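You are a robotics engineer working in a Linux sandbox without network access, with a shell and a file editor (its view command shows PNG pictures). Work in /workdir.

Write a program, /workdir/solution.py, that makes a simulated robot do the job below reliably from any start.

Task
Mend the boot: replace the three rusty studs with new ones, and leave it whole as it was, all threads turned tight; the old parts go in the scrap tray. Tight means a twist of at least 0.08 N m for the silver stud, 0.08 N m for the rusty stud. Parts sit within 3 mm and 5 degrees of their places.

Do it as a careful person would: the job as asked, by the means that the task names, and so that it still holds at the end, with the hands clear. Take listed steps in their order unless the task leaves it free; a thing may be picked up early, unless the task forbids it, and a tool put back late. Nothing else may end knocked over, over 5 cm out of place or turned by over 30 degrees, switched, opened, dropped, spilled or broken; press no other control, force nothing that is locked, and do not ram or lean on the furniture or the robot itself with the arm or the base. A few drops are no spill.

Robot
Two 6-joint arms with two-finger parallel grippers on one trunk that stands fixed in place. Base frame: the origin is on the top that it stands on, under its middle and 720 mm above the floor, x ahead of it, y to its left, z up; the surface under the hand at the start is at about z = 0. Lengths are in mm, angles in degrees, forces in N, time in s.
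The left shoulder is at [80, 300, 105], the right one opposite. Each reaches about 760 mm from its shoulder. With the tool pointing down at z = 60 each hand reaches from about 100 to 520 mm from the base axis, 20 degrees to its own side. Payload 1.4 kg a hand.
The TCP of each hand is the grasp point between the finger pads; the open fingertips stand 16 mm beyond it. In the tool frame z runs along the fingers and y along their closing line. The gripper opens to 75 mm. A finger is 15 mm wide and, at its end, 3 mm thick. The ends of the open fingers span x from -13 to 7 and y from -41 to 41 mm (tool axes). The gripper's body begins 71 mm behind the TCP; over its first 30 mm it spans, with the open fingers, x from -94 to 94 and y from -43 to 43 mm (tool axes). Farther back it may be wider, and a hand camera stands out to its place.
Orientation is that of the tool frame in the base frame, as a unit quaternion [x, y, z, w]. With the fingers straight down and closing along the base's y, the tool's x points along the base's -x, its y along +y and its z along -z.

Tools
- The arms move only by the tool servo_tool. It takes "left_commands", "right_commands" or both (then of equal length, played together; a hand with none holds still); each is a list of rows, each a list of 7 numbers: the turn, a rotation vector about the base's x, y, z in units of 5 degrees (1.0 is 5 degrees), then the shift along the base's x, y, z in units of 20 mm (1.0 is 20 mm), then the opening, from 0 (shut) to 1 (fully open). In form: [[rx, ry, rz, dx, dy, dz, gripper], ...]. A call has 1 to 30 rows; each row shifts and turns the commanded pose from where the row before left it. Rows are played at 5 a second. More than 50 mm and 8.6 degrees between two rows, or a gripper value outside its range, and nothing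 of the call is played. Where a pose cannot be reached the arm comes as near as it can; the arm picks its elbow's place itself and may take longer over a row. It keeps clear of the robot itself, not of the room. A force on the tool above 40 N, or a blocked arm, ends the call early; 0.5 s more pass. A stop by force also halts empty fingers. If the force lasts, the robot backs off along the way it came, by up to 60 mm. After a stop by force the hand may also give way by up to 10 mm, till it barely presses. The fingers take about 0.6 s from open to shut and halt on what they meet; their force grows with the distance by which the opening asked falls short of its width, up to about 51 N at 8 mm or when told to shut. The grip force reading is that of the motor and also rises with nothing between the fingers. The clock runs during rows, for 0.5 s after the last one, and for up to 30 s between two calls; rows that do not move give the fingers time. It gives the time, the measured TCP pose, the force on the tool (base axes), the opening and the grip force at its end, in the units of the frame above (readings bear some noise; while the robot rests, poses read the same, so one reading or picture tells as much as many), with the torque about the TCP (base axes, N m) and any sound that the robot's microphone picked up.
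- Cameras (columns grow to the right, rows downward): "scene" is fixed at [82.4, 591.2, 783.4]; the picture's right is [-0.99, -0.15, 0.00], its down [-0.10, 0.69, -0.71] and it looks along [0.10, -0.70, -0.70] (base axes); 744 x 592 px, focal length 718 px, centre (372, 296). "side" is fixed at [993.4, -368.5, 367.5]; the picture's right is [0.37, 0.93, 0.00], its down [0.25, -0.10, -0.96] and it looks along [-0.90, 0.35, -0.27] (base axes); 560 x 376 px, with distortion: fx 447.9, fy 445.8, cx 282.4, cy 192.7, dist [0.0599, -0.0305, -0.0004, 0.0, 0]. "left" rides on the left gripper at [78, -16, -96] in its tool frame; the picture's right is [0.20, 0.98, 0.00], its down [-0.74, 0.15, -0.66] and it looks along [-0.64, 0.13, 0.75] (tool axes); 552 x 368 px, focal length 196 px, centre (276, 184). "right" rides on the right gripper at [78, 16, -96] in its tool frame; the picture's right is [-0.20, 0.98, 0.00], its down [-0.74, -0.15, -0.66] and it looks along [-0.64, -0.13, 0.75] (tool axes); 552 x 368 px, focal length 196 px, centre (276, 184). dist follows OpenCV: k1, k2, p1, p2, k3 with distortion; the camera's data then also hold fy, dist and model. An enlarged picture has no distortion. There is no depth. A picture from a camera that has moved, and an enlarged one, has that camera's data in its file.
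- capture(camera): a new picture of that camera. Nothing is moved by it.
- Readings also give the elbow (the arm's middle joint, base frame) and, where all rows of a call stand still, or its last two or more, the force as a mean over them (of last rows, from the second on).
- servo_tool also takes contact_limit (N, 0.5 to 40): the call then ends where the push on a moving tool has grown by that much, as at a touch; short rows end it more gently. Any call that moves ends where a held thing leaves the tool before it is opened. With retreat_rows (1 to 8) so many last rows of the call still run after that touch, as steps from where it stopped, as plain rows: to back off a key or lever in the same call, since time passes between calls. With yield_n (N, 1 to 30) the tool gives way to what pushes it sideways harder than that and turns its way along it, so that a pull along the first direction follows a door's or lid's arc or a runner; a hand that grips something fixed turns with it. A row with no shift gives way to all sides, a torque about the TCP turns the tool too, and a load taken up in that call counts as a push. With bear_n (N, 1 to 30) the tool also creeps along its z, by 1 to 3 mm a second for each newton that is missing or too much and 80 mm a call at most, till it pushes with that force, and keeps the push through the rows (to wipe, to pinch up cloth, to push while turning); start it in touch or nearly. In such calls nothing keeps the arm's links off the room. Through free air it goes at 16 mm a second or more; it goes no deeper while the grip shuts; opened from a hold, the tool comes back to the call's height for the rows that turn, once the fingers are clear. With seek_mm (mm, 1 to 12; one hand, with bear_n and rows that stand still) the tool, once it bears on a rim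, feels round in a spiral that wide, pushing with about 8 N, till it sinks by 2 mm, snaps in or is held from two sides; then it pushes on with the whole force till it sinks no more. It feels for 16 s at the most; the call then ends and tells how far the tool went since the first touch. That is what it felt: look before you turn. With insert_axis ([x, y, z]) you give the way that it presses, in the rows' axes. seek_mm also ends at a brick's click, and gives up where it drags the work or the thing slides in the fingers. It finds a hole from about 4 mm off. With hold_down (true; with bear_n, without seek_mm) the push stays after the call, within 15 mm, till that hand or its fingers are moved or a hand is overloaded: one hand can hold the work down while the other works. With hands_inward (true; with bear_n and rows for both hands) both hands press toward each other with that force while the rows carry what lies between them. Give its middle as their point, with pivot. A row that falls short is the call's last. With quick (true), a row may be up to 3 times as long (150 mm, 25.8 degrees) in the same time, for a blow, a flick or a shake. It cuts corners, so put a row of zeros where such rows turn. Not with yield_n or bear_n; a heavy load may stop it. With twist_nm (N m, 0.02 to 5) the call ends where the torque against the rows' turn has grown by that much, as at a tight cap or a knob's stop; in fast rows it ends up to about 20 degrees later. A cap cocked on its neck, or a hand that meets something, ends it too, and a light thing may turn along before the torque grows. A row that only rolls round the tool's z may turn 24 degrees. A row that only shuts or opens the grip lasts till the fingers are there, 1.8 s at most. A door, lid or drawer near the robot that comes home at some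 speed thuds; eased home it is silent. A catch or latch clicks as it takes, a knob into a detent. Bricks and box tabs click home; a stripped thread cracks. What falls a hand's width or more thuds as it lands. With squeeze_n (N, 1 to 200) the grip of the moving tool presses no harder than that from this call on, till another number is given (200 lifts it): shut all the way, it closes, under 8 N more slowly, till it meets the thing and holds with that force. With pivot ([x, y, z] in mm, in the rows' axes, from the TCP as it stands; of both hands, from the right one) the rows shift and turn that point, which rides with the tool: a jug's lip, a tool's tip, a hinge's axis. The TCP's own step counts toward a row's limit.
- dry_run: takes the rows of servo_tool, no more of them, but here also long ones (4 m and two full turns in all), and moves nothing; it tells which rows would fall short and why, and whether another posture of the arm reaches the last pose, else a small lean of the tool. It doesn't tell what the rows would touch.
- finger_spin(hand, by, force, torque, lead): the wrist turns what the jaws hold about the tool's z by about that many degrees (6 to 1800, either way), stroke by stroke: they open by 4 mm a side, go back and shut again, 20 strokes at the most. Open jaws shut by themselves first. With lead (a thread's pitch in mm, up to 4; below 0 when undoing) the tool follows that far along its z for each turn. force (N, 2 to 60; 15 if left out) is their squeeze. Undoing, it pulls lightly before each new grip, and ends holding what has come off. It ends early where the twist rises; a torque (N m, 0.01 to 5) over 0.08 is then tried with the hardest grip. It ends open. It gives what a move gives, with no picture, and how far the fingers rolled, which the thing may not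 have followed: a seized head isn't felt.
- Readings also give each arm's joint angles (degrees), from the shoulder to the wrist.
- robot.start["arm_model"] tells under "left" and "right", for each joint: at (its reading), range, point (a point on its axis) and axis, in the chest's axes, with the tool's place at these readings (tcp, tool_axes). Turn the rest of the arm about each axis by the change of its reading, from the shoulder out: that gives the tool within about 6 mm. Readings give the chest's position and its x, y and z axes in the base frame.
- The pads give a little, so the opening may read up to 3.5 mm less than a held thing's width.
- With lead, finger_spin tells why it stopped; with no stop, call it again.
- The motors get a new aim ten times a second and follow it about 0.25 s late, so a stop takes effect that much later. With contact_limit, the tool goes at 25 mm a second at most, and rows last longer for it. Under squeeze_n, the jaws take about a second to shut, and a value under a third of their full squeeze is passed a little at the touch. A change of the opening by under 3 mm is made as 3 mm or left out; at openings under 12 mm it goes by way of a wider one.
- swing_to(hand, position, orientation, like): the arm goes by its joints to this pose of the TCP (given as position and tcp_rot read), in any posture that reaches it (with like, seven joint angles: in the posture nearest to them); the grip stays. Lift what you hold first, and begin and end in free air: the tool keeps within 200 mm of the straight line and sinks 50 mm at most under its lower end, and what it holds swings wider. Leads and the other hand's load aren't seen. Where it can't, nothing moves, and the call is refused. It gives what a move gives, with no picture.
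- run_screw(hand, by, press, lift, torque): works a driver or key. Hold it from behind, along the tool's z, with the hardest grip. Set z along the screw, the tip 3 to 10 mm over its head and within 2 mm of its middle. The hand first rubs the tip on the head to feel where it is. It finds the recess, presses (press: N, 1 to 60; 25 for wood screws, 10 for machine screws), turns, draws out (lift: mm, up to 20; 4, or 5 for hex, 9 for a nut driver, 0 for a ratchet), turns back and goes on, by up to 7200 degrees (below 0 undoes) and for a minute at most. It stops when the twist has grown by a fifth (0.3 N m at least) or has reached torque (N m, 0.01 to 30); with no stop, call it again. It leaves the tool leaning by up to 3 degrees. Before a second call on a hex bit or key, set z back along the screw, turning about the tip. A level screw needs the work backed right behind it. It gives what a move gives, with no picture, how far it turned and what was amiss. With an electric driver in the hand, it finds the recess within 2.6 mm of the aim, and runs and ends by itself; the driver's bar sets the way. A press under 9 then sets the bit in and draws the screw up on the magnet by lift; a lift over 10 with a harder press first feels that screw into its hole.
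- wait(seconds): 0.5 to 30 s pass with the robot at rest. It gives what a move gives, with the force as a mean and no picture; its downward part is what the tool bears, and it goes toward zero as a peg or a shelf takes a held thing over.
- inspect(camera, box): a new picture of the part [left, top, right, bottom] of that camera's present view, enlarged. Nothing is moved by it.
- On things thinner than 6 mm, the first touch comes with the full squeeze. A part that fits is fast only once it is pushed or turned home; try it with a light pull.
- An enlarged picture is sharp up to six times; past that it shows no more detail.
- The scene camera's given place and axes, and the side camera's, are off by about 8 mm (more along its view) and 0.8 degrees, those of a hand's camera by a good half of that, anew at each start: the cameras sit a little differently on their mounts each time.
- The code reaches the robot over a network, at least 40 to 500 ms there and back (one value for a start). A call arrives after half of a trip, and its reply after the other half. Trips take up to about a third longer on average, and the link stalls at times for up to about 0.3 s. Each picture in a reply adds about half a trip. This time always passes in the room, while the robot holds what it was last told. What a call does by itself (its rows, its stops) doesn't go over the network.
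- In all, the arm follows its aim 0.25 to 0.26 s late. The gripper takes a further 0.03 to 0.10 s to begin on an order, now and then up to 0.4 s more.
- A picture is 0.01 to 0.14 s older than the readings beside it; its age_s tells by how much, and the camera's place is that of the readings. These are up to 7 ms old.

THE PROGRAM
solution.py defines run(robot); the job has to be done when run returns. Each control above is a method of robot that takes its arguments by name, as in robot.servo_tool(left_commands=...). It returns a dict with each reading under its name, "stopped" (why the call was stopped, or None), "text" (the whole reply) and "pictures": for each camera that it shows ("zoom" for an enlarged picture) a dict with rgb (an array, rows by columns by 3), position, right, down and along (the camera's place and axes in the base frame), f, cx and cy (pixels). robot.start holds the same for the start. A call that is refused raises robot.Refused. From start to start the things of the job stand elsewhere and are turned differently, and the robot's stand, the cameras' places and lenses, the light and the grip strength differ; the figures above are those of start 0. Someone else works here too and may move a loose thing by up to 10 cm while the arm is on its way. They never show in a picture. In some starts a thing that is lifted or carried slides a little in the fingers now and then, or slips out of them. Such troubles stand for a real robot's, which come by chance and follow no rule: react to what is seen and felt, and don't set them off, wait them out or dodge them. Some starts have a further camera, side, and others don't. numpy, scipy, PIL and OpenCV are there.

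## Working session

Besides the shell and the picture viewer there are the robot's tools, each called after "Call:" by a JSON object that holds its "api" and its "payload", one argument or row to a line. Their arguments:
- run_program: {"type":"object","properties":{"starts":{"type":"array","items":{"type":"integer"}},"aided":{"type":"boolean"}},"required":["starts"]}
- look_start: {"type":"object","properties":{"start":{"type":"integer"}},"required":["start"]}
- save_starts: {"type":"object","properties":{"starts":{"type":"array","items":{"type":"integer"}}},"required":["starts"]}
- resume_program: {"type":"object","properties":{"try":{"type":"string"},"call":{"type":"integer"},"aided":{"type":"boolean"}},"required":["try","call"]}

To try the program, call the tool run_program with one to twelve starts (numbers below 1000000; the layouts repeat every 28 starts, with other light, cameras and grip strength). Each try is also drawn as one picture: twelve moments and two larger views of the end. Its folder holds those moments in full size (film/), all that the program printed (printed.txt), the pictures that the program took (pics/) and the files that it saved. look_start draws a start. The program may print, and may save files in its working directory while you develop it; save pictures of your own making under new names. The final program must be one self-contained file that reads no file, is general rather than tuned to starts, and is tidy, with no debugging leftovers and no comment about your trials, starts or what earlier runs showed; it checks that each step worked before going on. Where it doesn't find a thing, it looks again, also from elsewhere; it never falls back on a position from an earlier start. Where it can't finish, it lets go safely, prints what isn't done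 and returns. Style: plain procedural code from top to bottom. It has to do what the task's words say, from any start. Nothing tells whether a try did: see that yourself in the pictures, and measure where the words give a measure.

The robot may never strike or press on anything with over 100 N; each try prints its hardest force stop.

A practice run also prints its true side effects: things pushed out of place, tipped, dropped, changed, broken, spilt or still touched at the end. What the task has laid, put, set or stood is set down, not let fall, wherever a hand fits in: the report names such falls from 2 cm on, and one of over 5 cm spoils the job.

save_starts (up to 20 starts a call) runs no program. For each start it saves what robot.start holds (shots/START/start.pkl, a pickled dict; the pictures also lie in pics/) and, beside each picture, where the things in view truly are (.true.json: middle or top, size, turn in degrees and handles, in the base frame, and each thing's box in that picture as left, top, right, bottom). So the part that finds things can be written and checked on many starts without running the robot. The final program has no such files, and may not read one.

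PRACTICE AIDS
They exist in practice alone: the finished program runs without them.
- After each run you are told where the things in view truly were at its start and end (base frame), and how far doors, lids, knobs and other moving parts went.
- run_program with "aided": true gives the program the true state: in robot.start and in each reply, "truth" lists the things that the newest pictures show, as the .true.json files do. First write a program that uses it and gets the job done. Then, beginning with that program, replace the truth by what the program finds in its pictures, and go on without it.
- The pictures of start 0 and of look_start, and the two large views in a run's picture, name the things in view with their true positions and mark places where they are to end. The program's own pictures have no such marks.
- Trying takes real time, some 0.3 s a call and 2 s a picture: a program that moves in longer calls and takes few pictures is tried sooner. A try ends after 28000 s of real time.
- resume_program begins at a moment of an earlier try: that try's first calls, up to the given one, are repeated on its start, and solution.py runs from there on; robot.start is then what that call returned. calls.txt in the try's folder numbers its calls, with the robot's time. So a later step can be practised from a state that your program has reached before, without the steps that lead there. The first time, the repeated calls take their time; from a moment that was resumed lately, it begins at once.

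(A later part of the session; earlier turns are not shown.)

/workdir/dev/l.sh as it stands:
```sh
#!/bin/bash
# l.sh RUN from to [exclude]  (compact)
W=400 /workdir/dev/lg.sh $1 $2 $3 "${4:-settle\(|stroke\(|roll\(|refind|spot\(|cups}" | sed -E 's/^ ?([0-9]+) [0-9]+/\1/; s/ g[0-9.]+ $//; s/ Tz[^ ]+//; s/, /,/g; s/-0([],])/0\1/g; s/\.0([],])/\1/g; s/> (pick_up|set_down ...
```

```bash
cd /workdir; cat src/f_finding.py src/g_turning.py
```

```text
# ---------------------------------------------------------------- finding things

VIEWS = [(0, 140), (-45, 170), (45, 170), (25, 290), (-20, 290), (-55, 290), (60, 290), (75, 220), (45, 380), (70, 400), (0, 390), (-80, 180)]
VIEWS_OF_FOOT = [(-55, 200, 105), (45, 190, -105)]
LYING = [spin(yaw) @ rot([0, tilt, 0]) @ spin(roll)
         for tilt, roll in ((90, 0), (90, 30), (110, 0), (70, 0), (70, 30), (42, 0)) for yaw in range(0, 360, 10)]
ON_END = [spin(yaw) @ rot([0, 152, 0]) @ spin(roll) for roll in (0, 30) for yaw in range(0, 360, 15)] + [spin(yaw) for yaw in range(0, 60, 10)]
LYING_HEIGHT = 9.0      # of a lying stud's middle


def find(thing):
    """Looks for the boot, board or tray from one place after another, and with the scene camera."""
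    for view in [None] + VIEWS[::-1] if thing is BOOT else VIEWS[:3] + [None] + VIEWS[3:]:
        if view:
            travel('right', *aloft('right', *view))
        picture = showing(thing, look('right') if view else shoot('scene'))
        p, R, quality = locate(picture, thing['model'], np.array([300, -100, thing['height']]), [spin(yaw) for yaw in range(0, 360, 4)],
                               520, 2.5, (20, 20, 8, 2, 2, 10), (-14, 0, 14) if view else (0,), 6)
        if thing is BOARD and quality > 0.5:
            _, R, quality = locate(picture, rack_model, p, [R, R @ spin(180)], 5, 2.5, (3, 3, 3, 0.5, 0.5, 0.5))
        if quality > 0.5:
            thing.update(p=np.r_[p[:2], thing['height']], R=spin(heading(R[:, 0])))
            for slot in thing.get('slots', []):
                STATE['spread'][slot] = STATE['spread'][:, slot] = FIRST_SPREAD[slot]
            return
    raise Trouble(f"the {thing['name']} is not to be seen")


def hover(hand, p, short=20):
    """Brings a hand high above a place."""
    yaw = bearing(hand, p)
    travel(hand, np.r_[p[:2], CLEAR_HEIGHT + 26] - spin(yaw) @ [short, 0, 0], facing(yaw))


def view_boot(hand, k):
    """Sights the boot from high above a seat. Returns the picture."""
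    for _ in range(4):
        hover(hand, seat(k))
        picture = look(hand)
        if not sight(hand, picture):
            park(hand)
            find(BOOT)
        elif np.linalg.norm((seat(k) - tool(hand)[0])[:2]) < 60:
            return picture
    raise Trouble('the boot is not where it was seen')


def sight_boot(hand, close_up=None):
    """Sights the boot from close by, where it has to be about as believed."""
    before = tool(hand)[0] - BOOT['p']
    if not sight(hand, look(hand), close_up) or np.linalg.norm(tool(hand)[0] - BOOT['p'] - before) > 20:
        raise Trouble('the boot is not where it was seen')


def survey():
    """A picture from the right hand, high up, by which the boot, the board, the tray and any cup are kept track of."""
    picture = look('right')
    picture['has boot'] = in_view(picture, BOOT['p'] + SEATS @ BOOT['R'].T).sum() > 3 and sight('right', picture)
    spot(BOARD, picture)
    spot(TRAY, picture)
    spot_cups(picture)
    return picture


def disc(radius, inner=0.0):
    distance = np.hypot(*np.mgrid[-int(radius):int(radius) + 1, -int(radius):int(radius) + 1])
    kernel = ((distance <= radius) & (distance >= inner)).astype(np.float32)
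    return kernel / kernel.sum()


def stud_spots(picture, height, rusty):
    """Places at this height that may hold a stud: small patches with edges all ways and of its colour. The likeliest come first."""
    places, colours, seen = top_view(picture, np.r_[picture['eye'][:2], height], 420, 1.5)
    light = np.log(colours.astype(np.float32) + 8)
    odd = ((light - np.log(cv2.medianBlur(colours, 31).astype(np.float32) + 8)) ** 2).sum(axis=2)
    odd /= odd + 0.04
    gx, gy = (cv2.Sobel(light.mean(axis=2), cv2.CV_32F, dx, 1 - dx, scale=0.125) for dx in (1, 0))
    gx, gy = np.array([gx, gy]) / np.sqrt(gx * gx + gy * gy + 0.001)

    def mean(values, *radii):
        return cv2.filter2D((values * seen).astype(np.float32), -1, disc(*radii))

    xx, xy, yy = mean(gx * gx, 8), mean(gx * gy, 8), mean(gy * gy, 8)
    score = xx + yy - np.hypot(xx - yy, 2 * xy) - 0.7 * mean(gx * gx + gy * gy, 19, 11) + 0.3 * (mean(odd, 8) - mean(odd, 19, 11))
    score = (score + 0.3) * mean(is_rust(colours), 4) if rusty else score * mean(np.exp(-light.var(axis=2) / 0.0075), 4.5)
    on_sole = outside_sole(picture['eye'] + (places - picture['eye']) * (picture['eye'][2] - SOLE_HEIGHT - 9) / (picture['eye'][2] - height))
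    score *= (np.linalg.norm(places - picture['eye'], axis=2) < 460) & (on_sole < 0 if height > SOLE_HEIGHT else on_sole > 8)
    for k, state in enumerate(STATE['seats']):
        score *= (state == 'empty') | (np.linalg.norm(places - seat(k, 5), axis=2) > 19)
    if rusty:
        score *= outside_box(places, TRAY, 0, TRAY_HALF) > 0
    peaks = (score == cv2.dilate(score, np.ones((13, 13)))) & (score > 0.2)
    return list(places[peaks][np.argsort(-score[peaks])])


def floor_spots(picture):
    return stud_spots(picture, 13, False)[:8] + stud_spots(picture, 13, True)[:3]


def judge_stud(picture, p, R):
    """Two shares of a stud's edges that are found: of those on its dome and shank, which tell its ends apart, and of
    those in the direction with fewest, which tell it from things of parallel lines."""
    edges = visible(picture, stud_model, p, R)
    if len(edges) < 8:
        return 0.0, 0.0
    _, normals, distance, weight = match_edges(picture, edges, 3)
    found = weight * np.exp(-0.5 * (distance / 0.8) ** 2)
    ends = np.abs((edges[:, :3] - p) @ R[:, 2]) > HEX_HALF + 0.6
    return found[ends].sum() / max(1, ends.sum()), 2 * np.linalg.eigvalsh((normals.T * found) @ normals / len(edges))[0]


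def seeming_height(p, R, drift):
    """How high a lying stud seems to be over its ground, where things seem shifted sideways by drift."""
    return p[2] - extent(R[:, 2], -UP) - ground(p - drift)


def lying_stud(p, R=None, span=14, drift=np.zeros(3)):
    """What an enlarged picture shows near p, where things seem shifted by drift: a stud's pose, the fit's quality,
    its seeming height over its ground and its kind."""
    picture = look('right', p, np.clip(np.linalg.norm(p - tool('right')[0]) / 40 + 2.5, 3, 6))
    picture = hiding(picture, [seat(k, 8) + 13 * BALL for k, state in enumerate(STATE['seats']) if state != 'empty'])
    middle, best = np.r_[p[:2], ground(p - drift) + LYING_HEIGHT + drift[2]], dict(p=p, quality=0.0, rusty=None)
    doubt = (10, 10, 5, 15, 15, 15)
    for turns, height in ([] if R is None else [([R], 0)]) + [(LYING, 0), (ON_END, 3), (LYING, -8), (LYING, 8)]:
        if best['quality'] < 0.48 and (height == 0 or best['quality'] > 0.15):
            p, R, quality = locate(picture, stud_model, middle, turns, span, 0.5, doubt, (height,), 8)
            flipped = fit([picture], stud_model, p, R @ rot([180, 0, 0]), [4, 3, 2, 2], doubt)
            if flipped[2] > quality - 0.05:
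                p, R = max((p, R), flipped[:2], key=lambda pose: judge_stud(picture, *pose))
            high = seeming_height(p, R, drift)
            quality = min(quality, 1.3 * judge_stud(picture, p, R)[1]) - 0.01 * max(0.0, abs(high - drift[2]) - 7)
            if quality > best['quality']:
                best = dict(p=p, R=R, quality=quality, high=high, rusty=share_of(picture, is_rust, p, 5) > 0.3)
    return best


def is_kind(stud, rusty, quality=0.35):
    return stud['rusty'] == rusty and stud['quality'] > quality


def find_loose(rusty):
    """A loose stud of a kind, looked for from place to place and then seen from straight above, with what lies round it."""
    mistaken = []
    for place in VIEWS + VIEWS_OF_FOOT:
        while True:
            travel('right', *aloft('right', *place))
            picture = survey()
            spots = stud_spots(picture, 13, rusty)[:8] + stud_spots(picture, SOLE_HEIGHT + LYING_HEIGHT, rusty)[:2 * picture['has boot']]
            studs = (lying_stud(p) for p in spots if all(np.linalg.norm(p - other) > 25 for other in mistaken))
            stud = next((stud for stud in studs if is_kind(stud, rusty)), None)
            if not stud or len(mistaken) > 10:
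                break
            mistaken.append(stud['p'])
            if np.linalg.norm(stud['p'] - FEET['right']) > 140:     # any nearer, the arm would hide it
                hover('right', stud['p'])
                picture = survey()
                stud = lying_stud(stud['p'], stud['R'], 25)
            if is_kind(stud, rusty):
                neighbours = [p for p in floor_spots(picture) if np.linalg.norm(p - stud['p']) > 20]
                return dict(stud, drift=np.clip(stud['high'], -12, 12) * UP, neighbours=neighbours)
    raise Trouble(f"no loose {'rusty' if rusty else 'new'} stud is to be seen")


def seated_stud(hand, k, out):
    """The stud on a seat, from an enlarged picture: how far it stands out (as given, unless it shows clearly) and the yaw
    at which jaws meet its flats. None if the seat's brass lies bare."""
    picture = look(hand, seat(k, 8), 4)
    fits = [fit([picture], stud_model, seat(k, HEX_HALF + height), spin(yaw), [8, 5, 3, 2, 2], (0.4, 0.4, 4, 0.5, 0.5, 15))
            for height in (0, 2.6, 5.2) for yaw in range(0, 60, 15)]
    p, R, quality, _ = max(fits, key=lambda result: result[2])
    if quality > 0.33 or share_of(picture, is_tan, seat(k), 4) < 0.15:
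        return dict(out=p[2] - seat(k, HEX_HALF)[2] if quality > 0.33 else out, flats=heading(R[:, 0]) + 30)


def holding():
    """Tells whether the right hand, which does all the carrying, has a stud."""
    if reading('right', 'grip_width') < 10:
        STATE['held'] = None
    return STATE['held'] is not None


def held_pose():
    """Where the stud in the right hand is believed to be."""
    if not holding():
        raise Trouble('the stud slipped out of the fingers')
    p, R = tool('right')
    return p + R @ STATE['held'][0], R @ STATE['held'][1]


def centred(middle, axes):
    """A stud's middle (tool axes), moved to where the jaws put it."""
    across = np.array([0.0, 1.0, 0.0])
    return np.array([middle[0], (extent(axes[:, 2], -across) - extent(axes[:, 2], across)) / 2, middle[2]])


def note_held(p, R, rusty):
    p_tool, R_tool = tool('right')
    STATE['held'], STATE['held rusty'] = (centred((p - p_tool) @ R_tool, R_tool.T @ R), R_tool.T @ R), rusty


def measure_held():
    """Finds how the stud sits in the fingers. If it showed clearly, returns the picture with the stud masked."""
    picture = look('right', held_pose()[0], 4)
    (p_tool, axes), (middle, turn) = tool('right'), STATE['held']
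    shifts, best = grid(axes.T[::2], [6, 6], [0.75, 0.75]), (0.0, None)
    for tilt, swing in [(0, 0), (15, 0), (-15, 0), (0, 20), (0, -20), (30, 0), (-30, 0), (0, 45), (0, -45), (50, 0), (-50, 0)]:
        for roll in (0, 20, 40) if best[0] < 0.52 else ():
            R = axes @ rot([0, tilt, swing]) @ turn @ spin(roll)
            p = p_tool + axes @ centred(middle, axes.T @ R)
            for shift in (0, best_shift(picture, visible(picture, stud_model, p, R)[::2], shifts, 2.0)[0]):
                p_fit, R_fit, quality, _ = fit([picture], stud_model, p + shift, R, [8, 5, 3, 2, 2], (4, 0.3, 4, 10, 10, 10), axes=axes)
                quality -= 0.006 * np.linalg.norm(p_fit - p)
                best = max(best, (quality, ((p_fit - p_tool) @ axes, axes.T @ R_fit)), key=lambda result: result[0])
    if best[0] > 0.36:
        STATE['held'] = best[1]
        p, R = held_pose()
        rings = np.array([ring(UP * z, radius + 0.8, 12)[:, :3] for radius, z in np.r_[PROFILE[:1], [[2.5, 0]], PROFILE[1:] + [1.3, 0]]])
        return hiding(picture, [p + part.reshape(-1, 3) @ R.T for part in (rings[:2], rings[2:])])


# ---------------------------------------------------------------- turning a stud on its seat

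OPEN = 31.0                         # the opening that clears a stud
ON_HEX = np.array([0, 0, 13.0])     # where the hexagon's middle is between the fingers
THREAD = 5.5                        # turns, and mm, from tight to free


def on_stud(k, yaw, lean, height):
    """The tool pose that has a seat's stud between the fingers, so much higher than with their tips just over the boss."""
    R = facing(yaw, lean)
    return seat(k, HEX_HALF + lean / 12 + height) - R @ ON_HEX, R


def on_flats(plan, yaw, bias=0.0):
    """The tool pose for a stroke: high enough that the thread can't draw the fingertips down on the boss."""
    return on_stud(plan['k'], yaw, plan['lean'], 1.6 + 0.25 * np.clip(plan['out'], 0, THREAD) + bias)


def plan_strokes(hand, k):
    """The lean and the least and greatest yaw of the best stroke that a hand can make at a seat, with its merit."""
    yaws = bearing(hand, seat(k)) + np.arange(-120, 121, 10)
    best = dict(merit=-np.inf)
    for lean in (0, 6, 12, 20, 28):
        first = None
        for yaw in yaws:
            p, R = on_stud(k, yaw, lean, 0)
            fine = room(hand, p, R, OPEN, SOLE_HEIGHT, k) > 2 and all(leeway(hand, solve(hand, p + UP * z, R)) > 2.4 for z in (0, 10))
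            first = None if not fine else yaw if first is None else first
            merit = -np.inf if first is None else min(180, (yaw - first + 1) // 60 * 60) + 0.01 * (yaw - first) - 3 * lean
            if merit > best['merit'] and yaw - first > 65:
                best = dict(hand=hand, k=k, lean=lean, least=first, greatest=yaw, merit=merit)
    return best


def begin_strokes(k):
    """Brings the better hand down round a seat's stud. Returns the plan of its strokes, or None if no stud is there."""
    hand = max(ARM, key=lambda hand: plan_strokes(hand, k)['merit'] + (40 if hand == 'right' else 0))
    view_boot(hand, k)
    plan = plan_strokes(hand, k)
    if 'lean' not in plan:
        raise Trouble('a seat is out of reach')
    open_to(hand, OPEN)
    plan['yaw'] = (plan['least'] + plan['greatest']) / 2
    move(hand, *on_stud(k, plan['yaw'], plan['lean'], 29), rate=12)
    sight_boot(hand)
    stud = seated_stud(hand, k, THREAD / 2 if STATE['seats'][k] == 'loose' else 0.0)
    if stud and STATE['seats'][k] == 'rusty':
        stud['out'] = 0.0
    STATE['seats'][k] = 'loose' if stud else 'empty'
    if stud:
        plan.update(stud)
        move(hand, *on_flats(plan, plan['yaw']), speed=12)
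        return plan


def roll(plan, yaw, rate, bias=0.0, **options):
    """Turns the hand about the stud to this yaw. Tells whether a twist stopped it."""
    hand, path = plan['hand'], [joints(plan['hand'])]
    for between_yaw in np.linspace(plan['yaw'], yaw, int(abs(yaw - plan['yaw']) / rate) + 2)[1:]:
        path.append(reaching(hand, *on_flats(plan, between_yaw, bias), path[-1]))
    stopped = follow(hand, path[1:], rate=rate, free=ARM[hand]['opening'] > 0, **options)
    plan['yaw'] += wrap(heading(tool(hand)[1][:, 1]) - 90 - (middle := (plan['yaw'] + yaw) / 2)) + middle - plan['yaw']
    return stopped


def take_hold(plan, way, squeeze):
    """Lets go, goes back as far as it can for a stroke this way round (1 undoes) and grips the flats. Returns the width."""
    hand = plan['hand']
    end = plan['least'] if way > 0 else plan['greatest']
    yaw = end + way * ((way * (plan['flats'] - end) + 3) % 60 - 3)
    open_to(hand, OPEN)
    roll(plan, yaw, 20)
    sight_boot(hand)
    for lift in (0, 0.8, 1.6):
        p, R = on_flats(plan, yaw, lift)
        settle(hand, p + R @ ON_HEX, R, ON_HEX, 1.3, 2)
        width = shut(hand, squeeze)
        if 14 < width < 19 and (plan['out'] > 1.5 or tool(hand)[0][2] > p[2] - lift - 1.5):
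            return width
        open_to(hand, OPEN)
    raise Trouble('the fingers missed the flats of the stud')


def stroke(plan, way, squeeze, rate, bias, **options):
    """Grips the stud and turns it as far as the hand goes. Tells whether a twist stopped it."""
    width = take_hold(plan, way, squeeze)
    start = plan['yaw']
    stopped = roll(plan, plan['greatest'] if way > 0 else plan['least'], rate, bias, **options)
    plan['out'] += (plan['yaw'] - start) / 360
    plan['flats'] = plan['yaw'] + (30 if min(width, reading(plan['hand'], 'grip_width')) > 17.6 else 0)
    p, R = tool(plan['hand'])
    if np.linalg.norm((p + R @ ON_HEX - seat(plan['k']))[:2]) > 6:
        raise Trouble('the boot has shifted')
    return stopped


def step_back(plan):
    """Lets go of a seat's stud and lifts the fingers clear of it."""
    open_to(plan['hand'], OPEN)
    move(plan['hand'], *on_stud(plan['k'], plan['yaw'], plan['lean'], 25), speed=12)


def comes_out(k):
    """Pulls lightly on the stud that the right hand grips, and lifts it off its seat if it is free."""
    p, R = tool('right')
    for pull, least in ((6, 1.6), (12, 5.5)):
        move('right', p + pull * UP, R, free=False)
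        if tool('right')[0][2] - p[2] < least or reading('right', 'grip_width') < 15:
            move('right', p, R, free=False)
            return False
    note_held(seat(k, HEX_HALF + THREAD) + tool('right')[0] - p, spin(heading(R[:, 1])), True)
    STATE['seats'][k] = 'empty'
    return True


def unscrew(k):
    """Undoes a seat's stud. The right hand ends holding it; the left one leaves it standing in its hole."""
    plan = begin_strokes(k)
    if plan and plan['hand'] == 'right' and plan['out'] > THREAD - 1:
        take_hold(plan, 1, 35)
    while plan:
        if plan['hand'] == 'right' and plan['out'] > THREAD - 1 and comes_out(k):
            return
        if plan['out'] > THREAD + 2.5:
            raise Trouble('a stud did not come off')
        stroke(plan, 1, 35, 12 if plan['out'] > 0.4 else 7, 0.5 if plan['out'] < THREAD - 0.5 else -2.0)
        if plan['hand'] == 'left' and plan['out'] > THREAD + 0.55:
            return step_back(plan)


def holds_twist(plan):
    """Turns the stud on in small steps until it forces the jaws apart, which takes about 0.25 N m. Tells whether it did."""
    hand = plan['hand']
    narrowest = take_hold(plan, -1, 19)
    start = plan['yaw']
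    for turn in range(3, 31, 3):
        roll(plan, start - turn, 3, -0.5)
        narrowest = min(narrowest, reading(hand, 'grip_width'))
        if narrowest < 16.9 and reading(hand, 'grip_width') > narrowest + 0.35:
            return True
    plan['flats'] = plan['yaw']
    return False


def screw_in(k):
    """Turns the stud that stands on a seat home and tight."""
    plan = begin_strokes(k)
    if not plan:
        raise Trouble('the new stud is not on its seat')
    while True:
        if plan['out'] > 1.5:
            stroke(plan, -1, 20, 12, -1.5)
        elif (stroke(plan, -1, 20, 7, -0.5, twist_nm=0.12) or plan['out'] < -1) and holds_twist(plan):
            break
        plan['strokes'] = plan.get('strokes', 0) + 1
        if plan['out'] < -3 or plan['strokes'] > 70:
            raise Trouble('a stud turns without getting tight')
    step_back(plan)
    sight_boot(plan['hand'])
    stud = seated_stud(plan['hand'], k, 0.0)
    if not stud or stud['out'] > 1.2:
        raise Trouble('a stud is not home')
    STATE['seats'][k] = 'silver'
```

```bash
cd /workdir/dev; python v.py 028_start109 3 0.7 500h 510h 513h 559h 560h 565h; cat v.py | head -40
```

```text
# usage: v.py run cols scale n n n ...   (draws boot/board edges as believed on whole pictures)
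from g import *
run,cols,sc=sys.argv[1],int(sys.argv[2]),float(sys.argv[3]); ims=[]
for n in sys.argv[4:]:
    pic=pk(run,int(n.rstrip('bBh'))); im=bgr(pic,n)
    if n[-1]=='b': draw(pic,visible(pic,boot_model,BOOT['p'],BOOT['R']),im)
    if n[-1]=='B':
        spot(BOARD,pic); spot(TRAY,pic); draw(pic,visible(pic,board_model,BOARD['p'],BOARD['R']),im); draw(pic,visible(pic,tray_model,TRAY['p'],TRAY['R']),im,(0,0,255))
    if n[-1]=='h':
        measure_held.__globals__['look']=lambda *a: pic
        measure_held(); draw(pic,visible(pic,stud_model,*held_pose()),im)
    ims.append(im)
sheet(ims,cols,scale=sc)
```

View /workdir/pics/v.png

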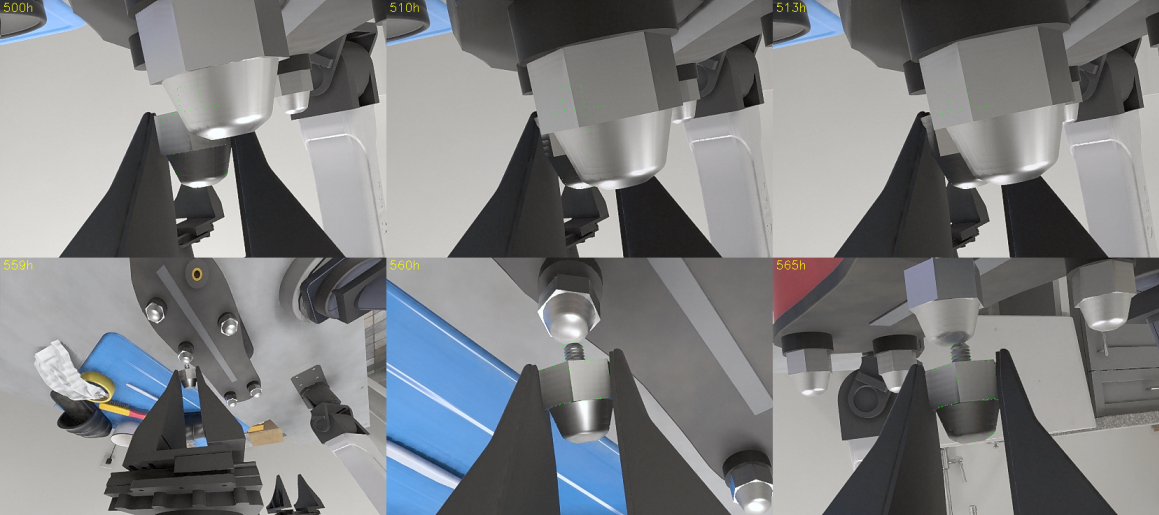

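```bash
cd /workdir; cat src/e_ways.py; W=190 dev/l.sh 028_start100 92 125 "^zzzz" | cut -c1-170 | tail -45
```

```text
# ---------------------------------------------------------------- choosing poses and ways

CLEAR_HEIGHT = 155.0        # above the boot's studs and whatever stands round the work
MAST_RADIUS, FOOT_RADIUS, FOOT_HEIGHT = 32.0, 60.0, 170.0
FEET = {'left': np.array([60, 300, 0]), 'right': np.array([60, -300, 0])}
PLATE_HALF = np.array([40, 105])                    # of the plate under an arm's foot
BARE_RADIUS, CLUTTER_HEIGHT = 240.0, 50.0           # farther from the right foot, low things may lie about
MOTOR = np.vstack([ring(UP * out, 33, 10)[:, :3] for out in (45, 70, 95, 122)])
PARKED = {'left': (35, 230), 'right': (-10, 200)}   # bearing and distance from the arm's foot


@functools.cache
def hand_points(width):
    """Points on the outside of a gripper, its camera and its wrist, in tool axes."""
    half, lines = width / 2, []
    for side in (-1, 1):
        for y in side * np.array([[half] * 4, [half + 3, half + 8, half + 20, 43]]):
            lines.append(np.c_[[6, 6, 6, -6, -31, -56, -94, -94], y[[2, 1, 0, 0, 1, 2, 2, 3]], [-40, -11, 16, 16, -11, -30, -57, -68]])
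    lines += [[[x0, -y, z], [x1, -y, z], [x1, y, z], [x0, y, z], [x0, -y, z]]
              for x0, x1, y, z in ((-94, 8, 43, -68), (-94, 8, 43, -100), (65, 100, 34, -95), (65, 100, 34, -125))]
    corners = [np.array(line, float) for line in lines]
    return np.vstack(corners + [along_line(line, 6)[:, :3] for line in corners] + [ring(WRIST + UP * z, 36, 12)[:, :3] for z in (-40, 0, 40)])


def motor_points(hand, p, R):
    """Points on the motor that stands out from the wrist, on the side away from the arm's foot."""
    wrist = p + R @ WRIST
    outward = unit(np.cross(R[:, 2], spin(bearing(hand, wrist))[:, 1]))
    return wrist + MOTOR @ np.array([R[:, 2], np.cross(outward, R[:, 2]), outward])


def outside_box(points, thing, middle, half):
    """Level distance of points from a rectangle in a thing's axes; below zero inside."""
    return (np.abs(((points - thing['p']) @ thing['R'])[..., :2] - middle) - half).max(axis=-1)


def outside_sole(points):
    x, y, _ = np.moveaxis((points - BOOT['p']) @ BOOT['R'], -1, 0)
    return np.maximum(np.abs(y) - np.interp(x, *SOLE.T), np.abs(x) - SOLE[-1, 0])


def seat(k, height=0.0):
    return BOOT['p'] + BOOT['R'] @ SEATS[k] + UP * height


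def ground(p):
    """Height of what a stud at p lies on."""
    if p[2] > SOLE_HEIGHT / 2:
        on_boss = min(np.linalg.norm((p - seat(k))[:2]) for k in range(len(SEATS))) < BOSS_RADIUS
        return SOLE_HEIGHT + BOSS_HEIGHT * on_boss
    if outside_box(p, TRAY, 0, TRAY_HALF) < 0:
        return TRAY['p'][2] - TRAY_DEPTH
    if outside_box(p, BOARD, RACK_MIDDLE, RACK_HALF) < 4:
        return BOARD_HEIGHT + RACK_HEIGHT
    return BOARD_HEIGHT if outside_box(p, BOARD, 0, BOARD_HALF) < 4 else 0.0


def room(hand, p, R, width, floor, spare=None, studs=()):
    """The least gap between a hand at this pose and what stands round it, each gap weighed by how well it is known."""
    points, tips = np.vstack([p + hand_points(width) @ R.T, motor_points(hand, p, R)]), p + 16 * R[:, 2]
    z = points[:, 2] - 0.045 * np.maximum(np.linalg.norm(points - tips, axis=1) - 25, 0)

    def off(x, y):
        return np.hypot(points[:, 0] - x, points[:, 1] - y)

    tall = [(off(0, 0) - MAST_RADIUS, np.inf)] + [((off(x, y) - FOOT_RADIUS) / 2, FOOT_HEIGHT) for x, y, _ in FEET.values()]
    tall += [(off(x, y) - CUP_RADIUS - 3, CUP_HEIGHT + 3) for x, y, _ in STATE['cups']]
    seats = [(off(*seat(k)[:2]) - 10, seat(k, 0 if state == 'empty' else 19)[2]) for k, state in enumerate(STATE['seats']) if k != spare]
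    if floor >= SOLE_HEIGHT:
        close, low = seats, [(outside_sole(points), SOLE_HEIGHT)]
    else:
        tall += seats + [(outside_sole(points) - 8, SOLE_HEIGHT), (outside_box(points, BOOT, 0, LAST_HALF), LAST_HEIGHT)]
        board = outside_box(points, BOARD, 0, BOARD_HALF)
        known = np.max([BARE_RADIUS - off(*FEET['right'][:2]), 20 - board, 65 - off(*tips[:2])], axis=0) * 3
        close = [(known, CLUTTER_HEIGHT), (np.maximum(known, 8), CUP_HEIGHT)]
        low = [(-np.inf, 0.0), (board, BOARD_HEIGHT), (outside_box(points, BOARD, RACK_MIDDLE, RACK_HALF), BOARD_HEIGHT + RACK_HEIGHT),
               (np.abs(outside_box(points, TRAY, 0, TRAY_HALF - 2)) - 3, TRAY['p'][2]),
               ((np.abs(points - FEET['right'])[:, :2] - PLATE_HALF).max(axis=1), 6.0)]
    low += [(off(x, y) - 12, height + 9) for x, y, height in studs]
    return min([np.maximum(beside, 2 * (z - top)).min() / 2.5 for beside, top in tall]
               + [np.maximum(beside, z - top).min() for beside, top in close]
               + [np.maximum(2 * beside, 2 * (z - top) if top > floor + 1 else 10 * (z - top + 1.5)).min() for beside, top in low])


def choose(hand, options, floor, spare=None, studs=(), rise=0.0):
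    """The best of the options (cost, p, R, opening) by the room round the hand and its joints' leeway: p, R, opening and merit.
    Poses like those that have led to trouble cost more."""
    for p_failed, R_failed in STATE['failed']:
        options = [(cost + np.clip(35 - max(15, np.linalg.norm(p - p_failed)) - np.linalg.norm(rotvec(R @ R_failed.T)) / 2, 0, 20), p, R, width)
                   for cost, p, R, width in options]
    best, best_merit = None, -np.inf
    for cost, p, R, width in sorted(options, key=lambda option: option[0]):
        if 10 - cost <= best_merit:
            break
        gap = min(10.0, room(hand, p, R, width, floor, spare, studs))
        if gap > 0 and gap - cost > best_merit:
            gap = min([gap] + [1.5 * leeway(hand, solve(hand, p + UP * height, R)) + 0.5 for height in {0, rise}])
            if gap > 0 and gap - cost > best_merit:
                best, best_merit = (p, R, width, gap - cost), gap - cost
    STATE['chosen'] = [best[:2]] if best else []
    return best


def lowest(hand, q):
    p, R = tool(hand, q)
    return p[2] + (np.array([[6, 0, 25], [-6, 0, 25], [-94, 43, -57], [-94, -43, -57], [100, 32, -95], [100, -32, -95]]) @ R[2]).min()


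def raised(hand, q):
    """Joint angles that lift the hand clear of everything."""
    p, R = tool(hand, q)
    return q if lowest(hand, q) > CLEAR_HEIGHT else reaching(hand, p + UP * (CLEAR_HEIGHT - lowest(hand, q)), R, q)


def travel(hand, p, R):
    """Goes up, over everything and down again to a pose, after parking the other hand."""
    other = 'left' if hand == 'right' else 'right'
    if not ARM[other]['parked']:
        park(other)
    go_over(hand, p, R)


def go_over(hand, p, R):
    ARM[hand]['parked'] = False
    goal = reaching(hand, p, R)
    rise, above = raised(hand, joints(hand)), raised(hand, goal)
    over = between(hand, rise, above)
    for q in over:
        q[2] += max(0, CLEAR_HEIGHT - lowest(hand, q)) / min(-2.0, forward(hand, q)[2][2, 2])
    follow(hand, line(hand, *tool(hand, rise), rate=12) + over + line(hand, *tool(hand, goal), rate=12, start=above), rate=12)
    if (np.abs(lag(hand)) > PLAY + 0.7).any():
        reset_aim(hand)
    if np.linalg.norm(tool(hand)[0] - tool(hand, goal)[0]) > 25:
        raise Trouble(f'the {hand} hand fell short of its place')


def aloft(hand, yaw, distance, turn=0):
    """A pose high above the table at this bearing and distance from an arm's foot, turned so far from looking outward."""
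    return FEET[hand] + spin(yaw) @ [distance, 0, CLEAR_HEIGHT + 26], facing(yaw + turn)


def park(hand):
    go_over(hand, *aloft(hand, *PARKED[hand]))
    ARM[hand]['parked'] = True
93 move([152.1,118.7,156.9],<y26 z[0.09,0.05,-0.99]>) -> l [151.7,118.6,155.2] <y26 z[0.09,0.04,-0.99]> F[-1.6,2.5,-1.1] w31.2
93 > draw_out(0)
94 go_over([248.4,431.9,181],<y35 z[0,0,-1]>) -> l [247.1,431.8,182] <y35 z[0.05,0.04,-1]> F[-0.5,-1.3,-2.1] w31.2
95 go_over([149,99.8,181],<y77 z[0,0,-1]>) -> r [148.8,100.9,181.8] <y77 z[0.05,0.22,-0.97]> F[-0.7,-3,-2.1] w75.0
96 refind q0.79 d [-3.8,-0.9,0.1] [0.1,0.4,-0.1]
97 seated_stud(right,0,5.50) = {out=6.28 flats=25.36} TRUE rusty [145,111,126] yaw85.0 tilt0 z[114,138] 
100 reset right [0.2,-0.4,-1.4,0.4,-0.6,-0.2] -> [0,-0.2,0.3,-0.3,-0.1,-0.1] moved [0.3,-0.2,-0.5] 
100 go_over([151.5,115.2,163.2],<y88 z[0.01,0.26,-0.97]>) -> r [152.4,115.1,156.1] <y88 z[0.01,0.24,-0.97]> F[-0.2,-3.3,-2.2] w31.4
101 refind q0.75 d [-0.4,0.5,0.1] [0.5,-0.1,0.3]
102 move([150.9,115.2,149.2],<y88 z[0.01,0.26,-0.97]>) -> r [150.1,115.3,144] <y88 z[0.01,0.25,-0.97]> F[1.3,3.6,2.2] w31.4
103 refind q0.75 d [-0.5,0.7,-0.6] [0.6,-0.1,0.1]
104 move([150.5,115.1,137.2],<y88 z[0.01,0.26,-0.97]>) -> r [151.7,115.6,137.3] <y88 z[0.01,0.25,-0.97]> F[0.6,3.8,1.8] w31.4
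105 settle(right,[150.6,118.5,124.6],<y88 z[0.01,0.26,-0.97]>,[0,0,13],1.30,2) -> r [150.4,114.6,136.4] <y88 z[0.01,0.26,-0.97]> F[1.1,1.4,0.2] w31.4
106 shut(right,30) = 16.30 -> r [150.2,114.9,136.4] <y88 z[0.01,0.26,-0.97]> F[0.6,1,0.3] w16.3
107 move([150.2,114.9,142.4],<y88 z[0.01,0.26,-0.97]>) -> r [150.3,114.8,137.9] <y88 z[0.01,0.26,-0.97]> F[-0.2,-1.3,-1.6] w16.3
108 move([150.2,114.9,136.4],<y88 z[0.01,0.26,-0.97]>) -> r [150.6,114.8,137.5] <y88 z[0.01,0.26,-0.97]> F[1.1,4.8,2.2] w16.3
108 comes_out(0) = False -> r [150.6,114.8,137.5] <y88 z[0.01,0.26,-0.97]> F[1.1,4.8,2.2] w16.3
108 PRINT take_out: the old stud did not come out
109 > take_out(0)
109 > unscrew(0)
109 > begin_strokes(0)
110 go_over([257,-334.7,181],<y-10 z[0,0,-1]>) -> r [257.5,-333.8,180.6] <y-10 z[0.09,-0.02,-1]> F[2.5,0.3,2] w31.4
112 reset left [0.4,-0.6,1.6,-1.2,0.8,0.4] -> [0.1,-0.1,0,-0.1,0.1,-0.1] moved [-0.1,0,0] 
112 go_over([141.7,136.4,181],<y-63 z[0,0,-1]>) -> l [138.8,135.2,183.5] <y-64 z[0.03,-0.12,-0.99]> F[0.3,0.7,-0.1] w31.2
113 refind q0.78 d [0.9,-1.3,-0.2] [-0.5,0.2,0.3]
115 move([150,119.8,160.9],<y-58 z[0.05,-0.09,-0.99]>) -> l [148.9,120.6,160.9] <y-58 z[0.05,-0.08,-1]> F[0.1,0,1.1] w31.2
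116 refind q0.75 d [0,-0.2,0.4] [0,0.4,0.2]
117 seated_stud(left,0,2.75) = {out=5.79 flats=30.23} TRUE rusty [144,110,126] yaw90.0 tilt0 z[114,138] 
118 move([150.3,119.5,134.9],<y-58 z[0.05,-0.09,-0.99]>) -> l [149.9,117.2,136.6] <y-58 z[0.05,-0.09,-0.99]> F[0.2,-1.2,0.9] w31.2
118 < begin_strokes = {hand=left k=0 lean=6 least=-153.43 greatest=36.57 merit=163.90 yaw=-58.43 out=5.79 flats=30.23} 
120 roll(plan,-149.77,20) = False -> l [153.6,120.4,134.4] <y-150 z[-0.09,-0.06,-0.99]> F[-0.3,-0.1,-0.7] w31.2
121 refind q0.75 d [-1,1,-0.4] [0.4,-0.2,-0.5]
123 settle(left,[151.4,118.7,122],<y-150 z[-0.09,-0.05,-0.99]>,[0,0,13],1.30,2) -> l [152.5,119.6,133.4] <y-150 z[-0.09,-0.05,-0.99]> F[0.2,0.1,-0.6] w31.2
124 shut(left,35) = 16.10 -> l [152.8,119.2,133.5] <y-150 z[-0.09,-0.05,-0.99]> F[0.1,0.4,-0.4] w16.1
125 roll(plan,36.57,12,-2.00) = False -> l [149.5,115.7,133.6] <y36 z[0.08,0.05,-1]> F[0.2,-2.3,2.5] w16.1
125 stroke(plan,1,35,12,-2.00) = False out6.31 TRUE rusty [145,111,128] yaw-86.0 tilt1 z[115,140] 
```

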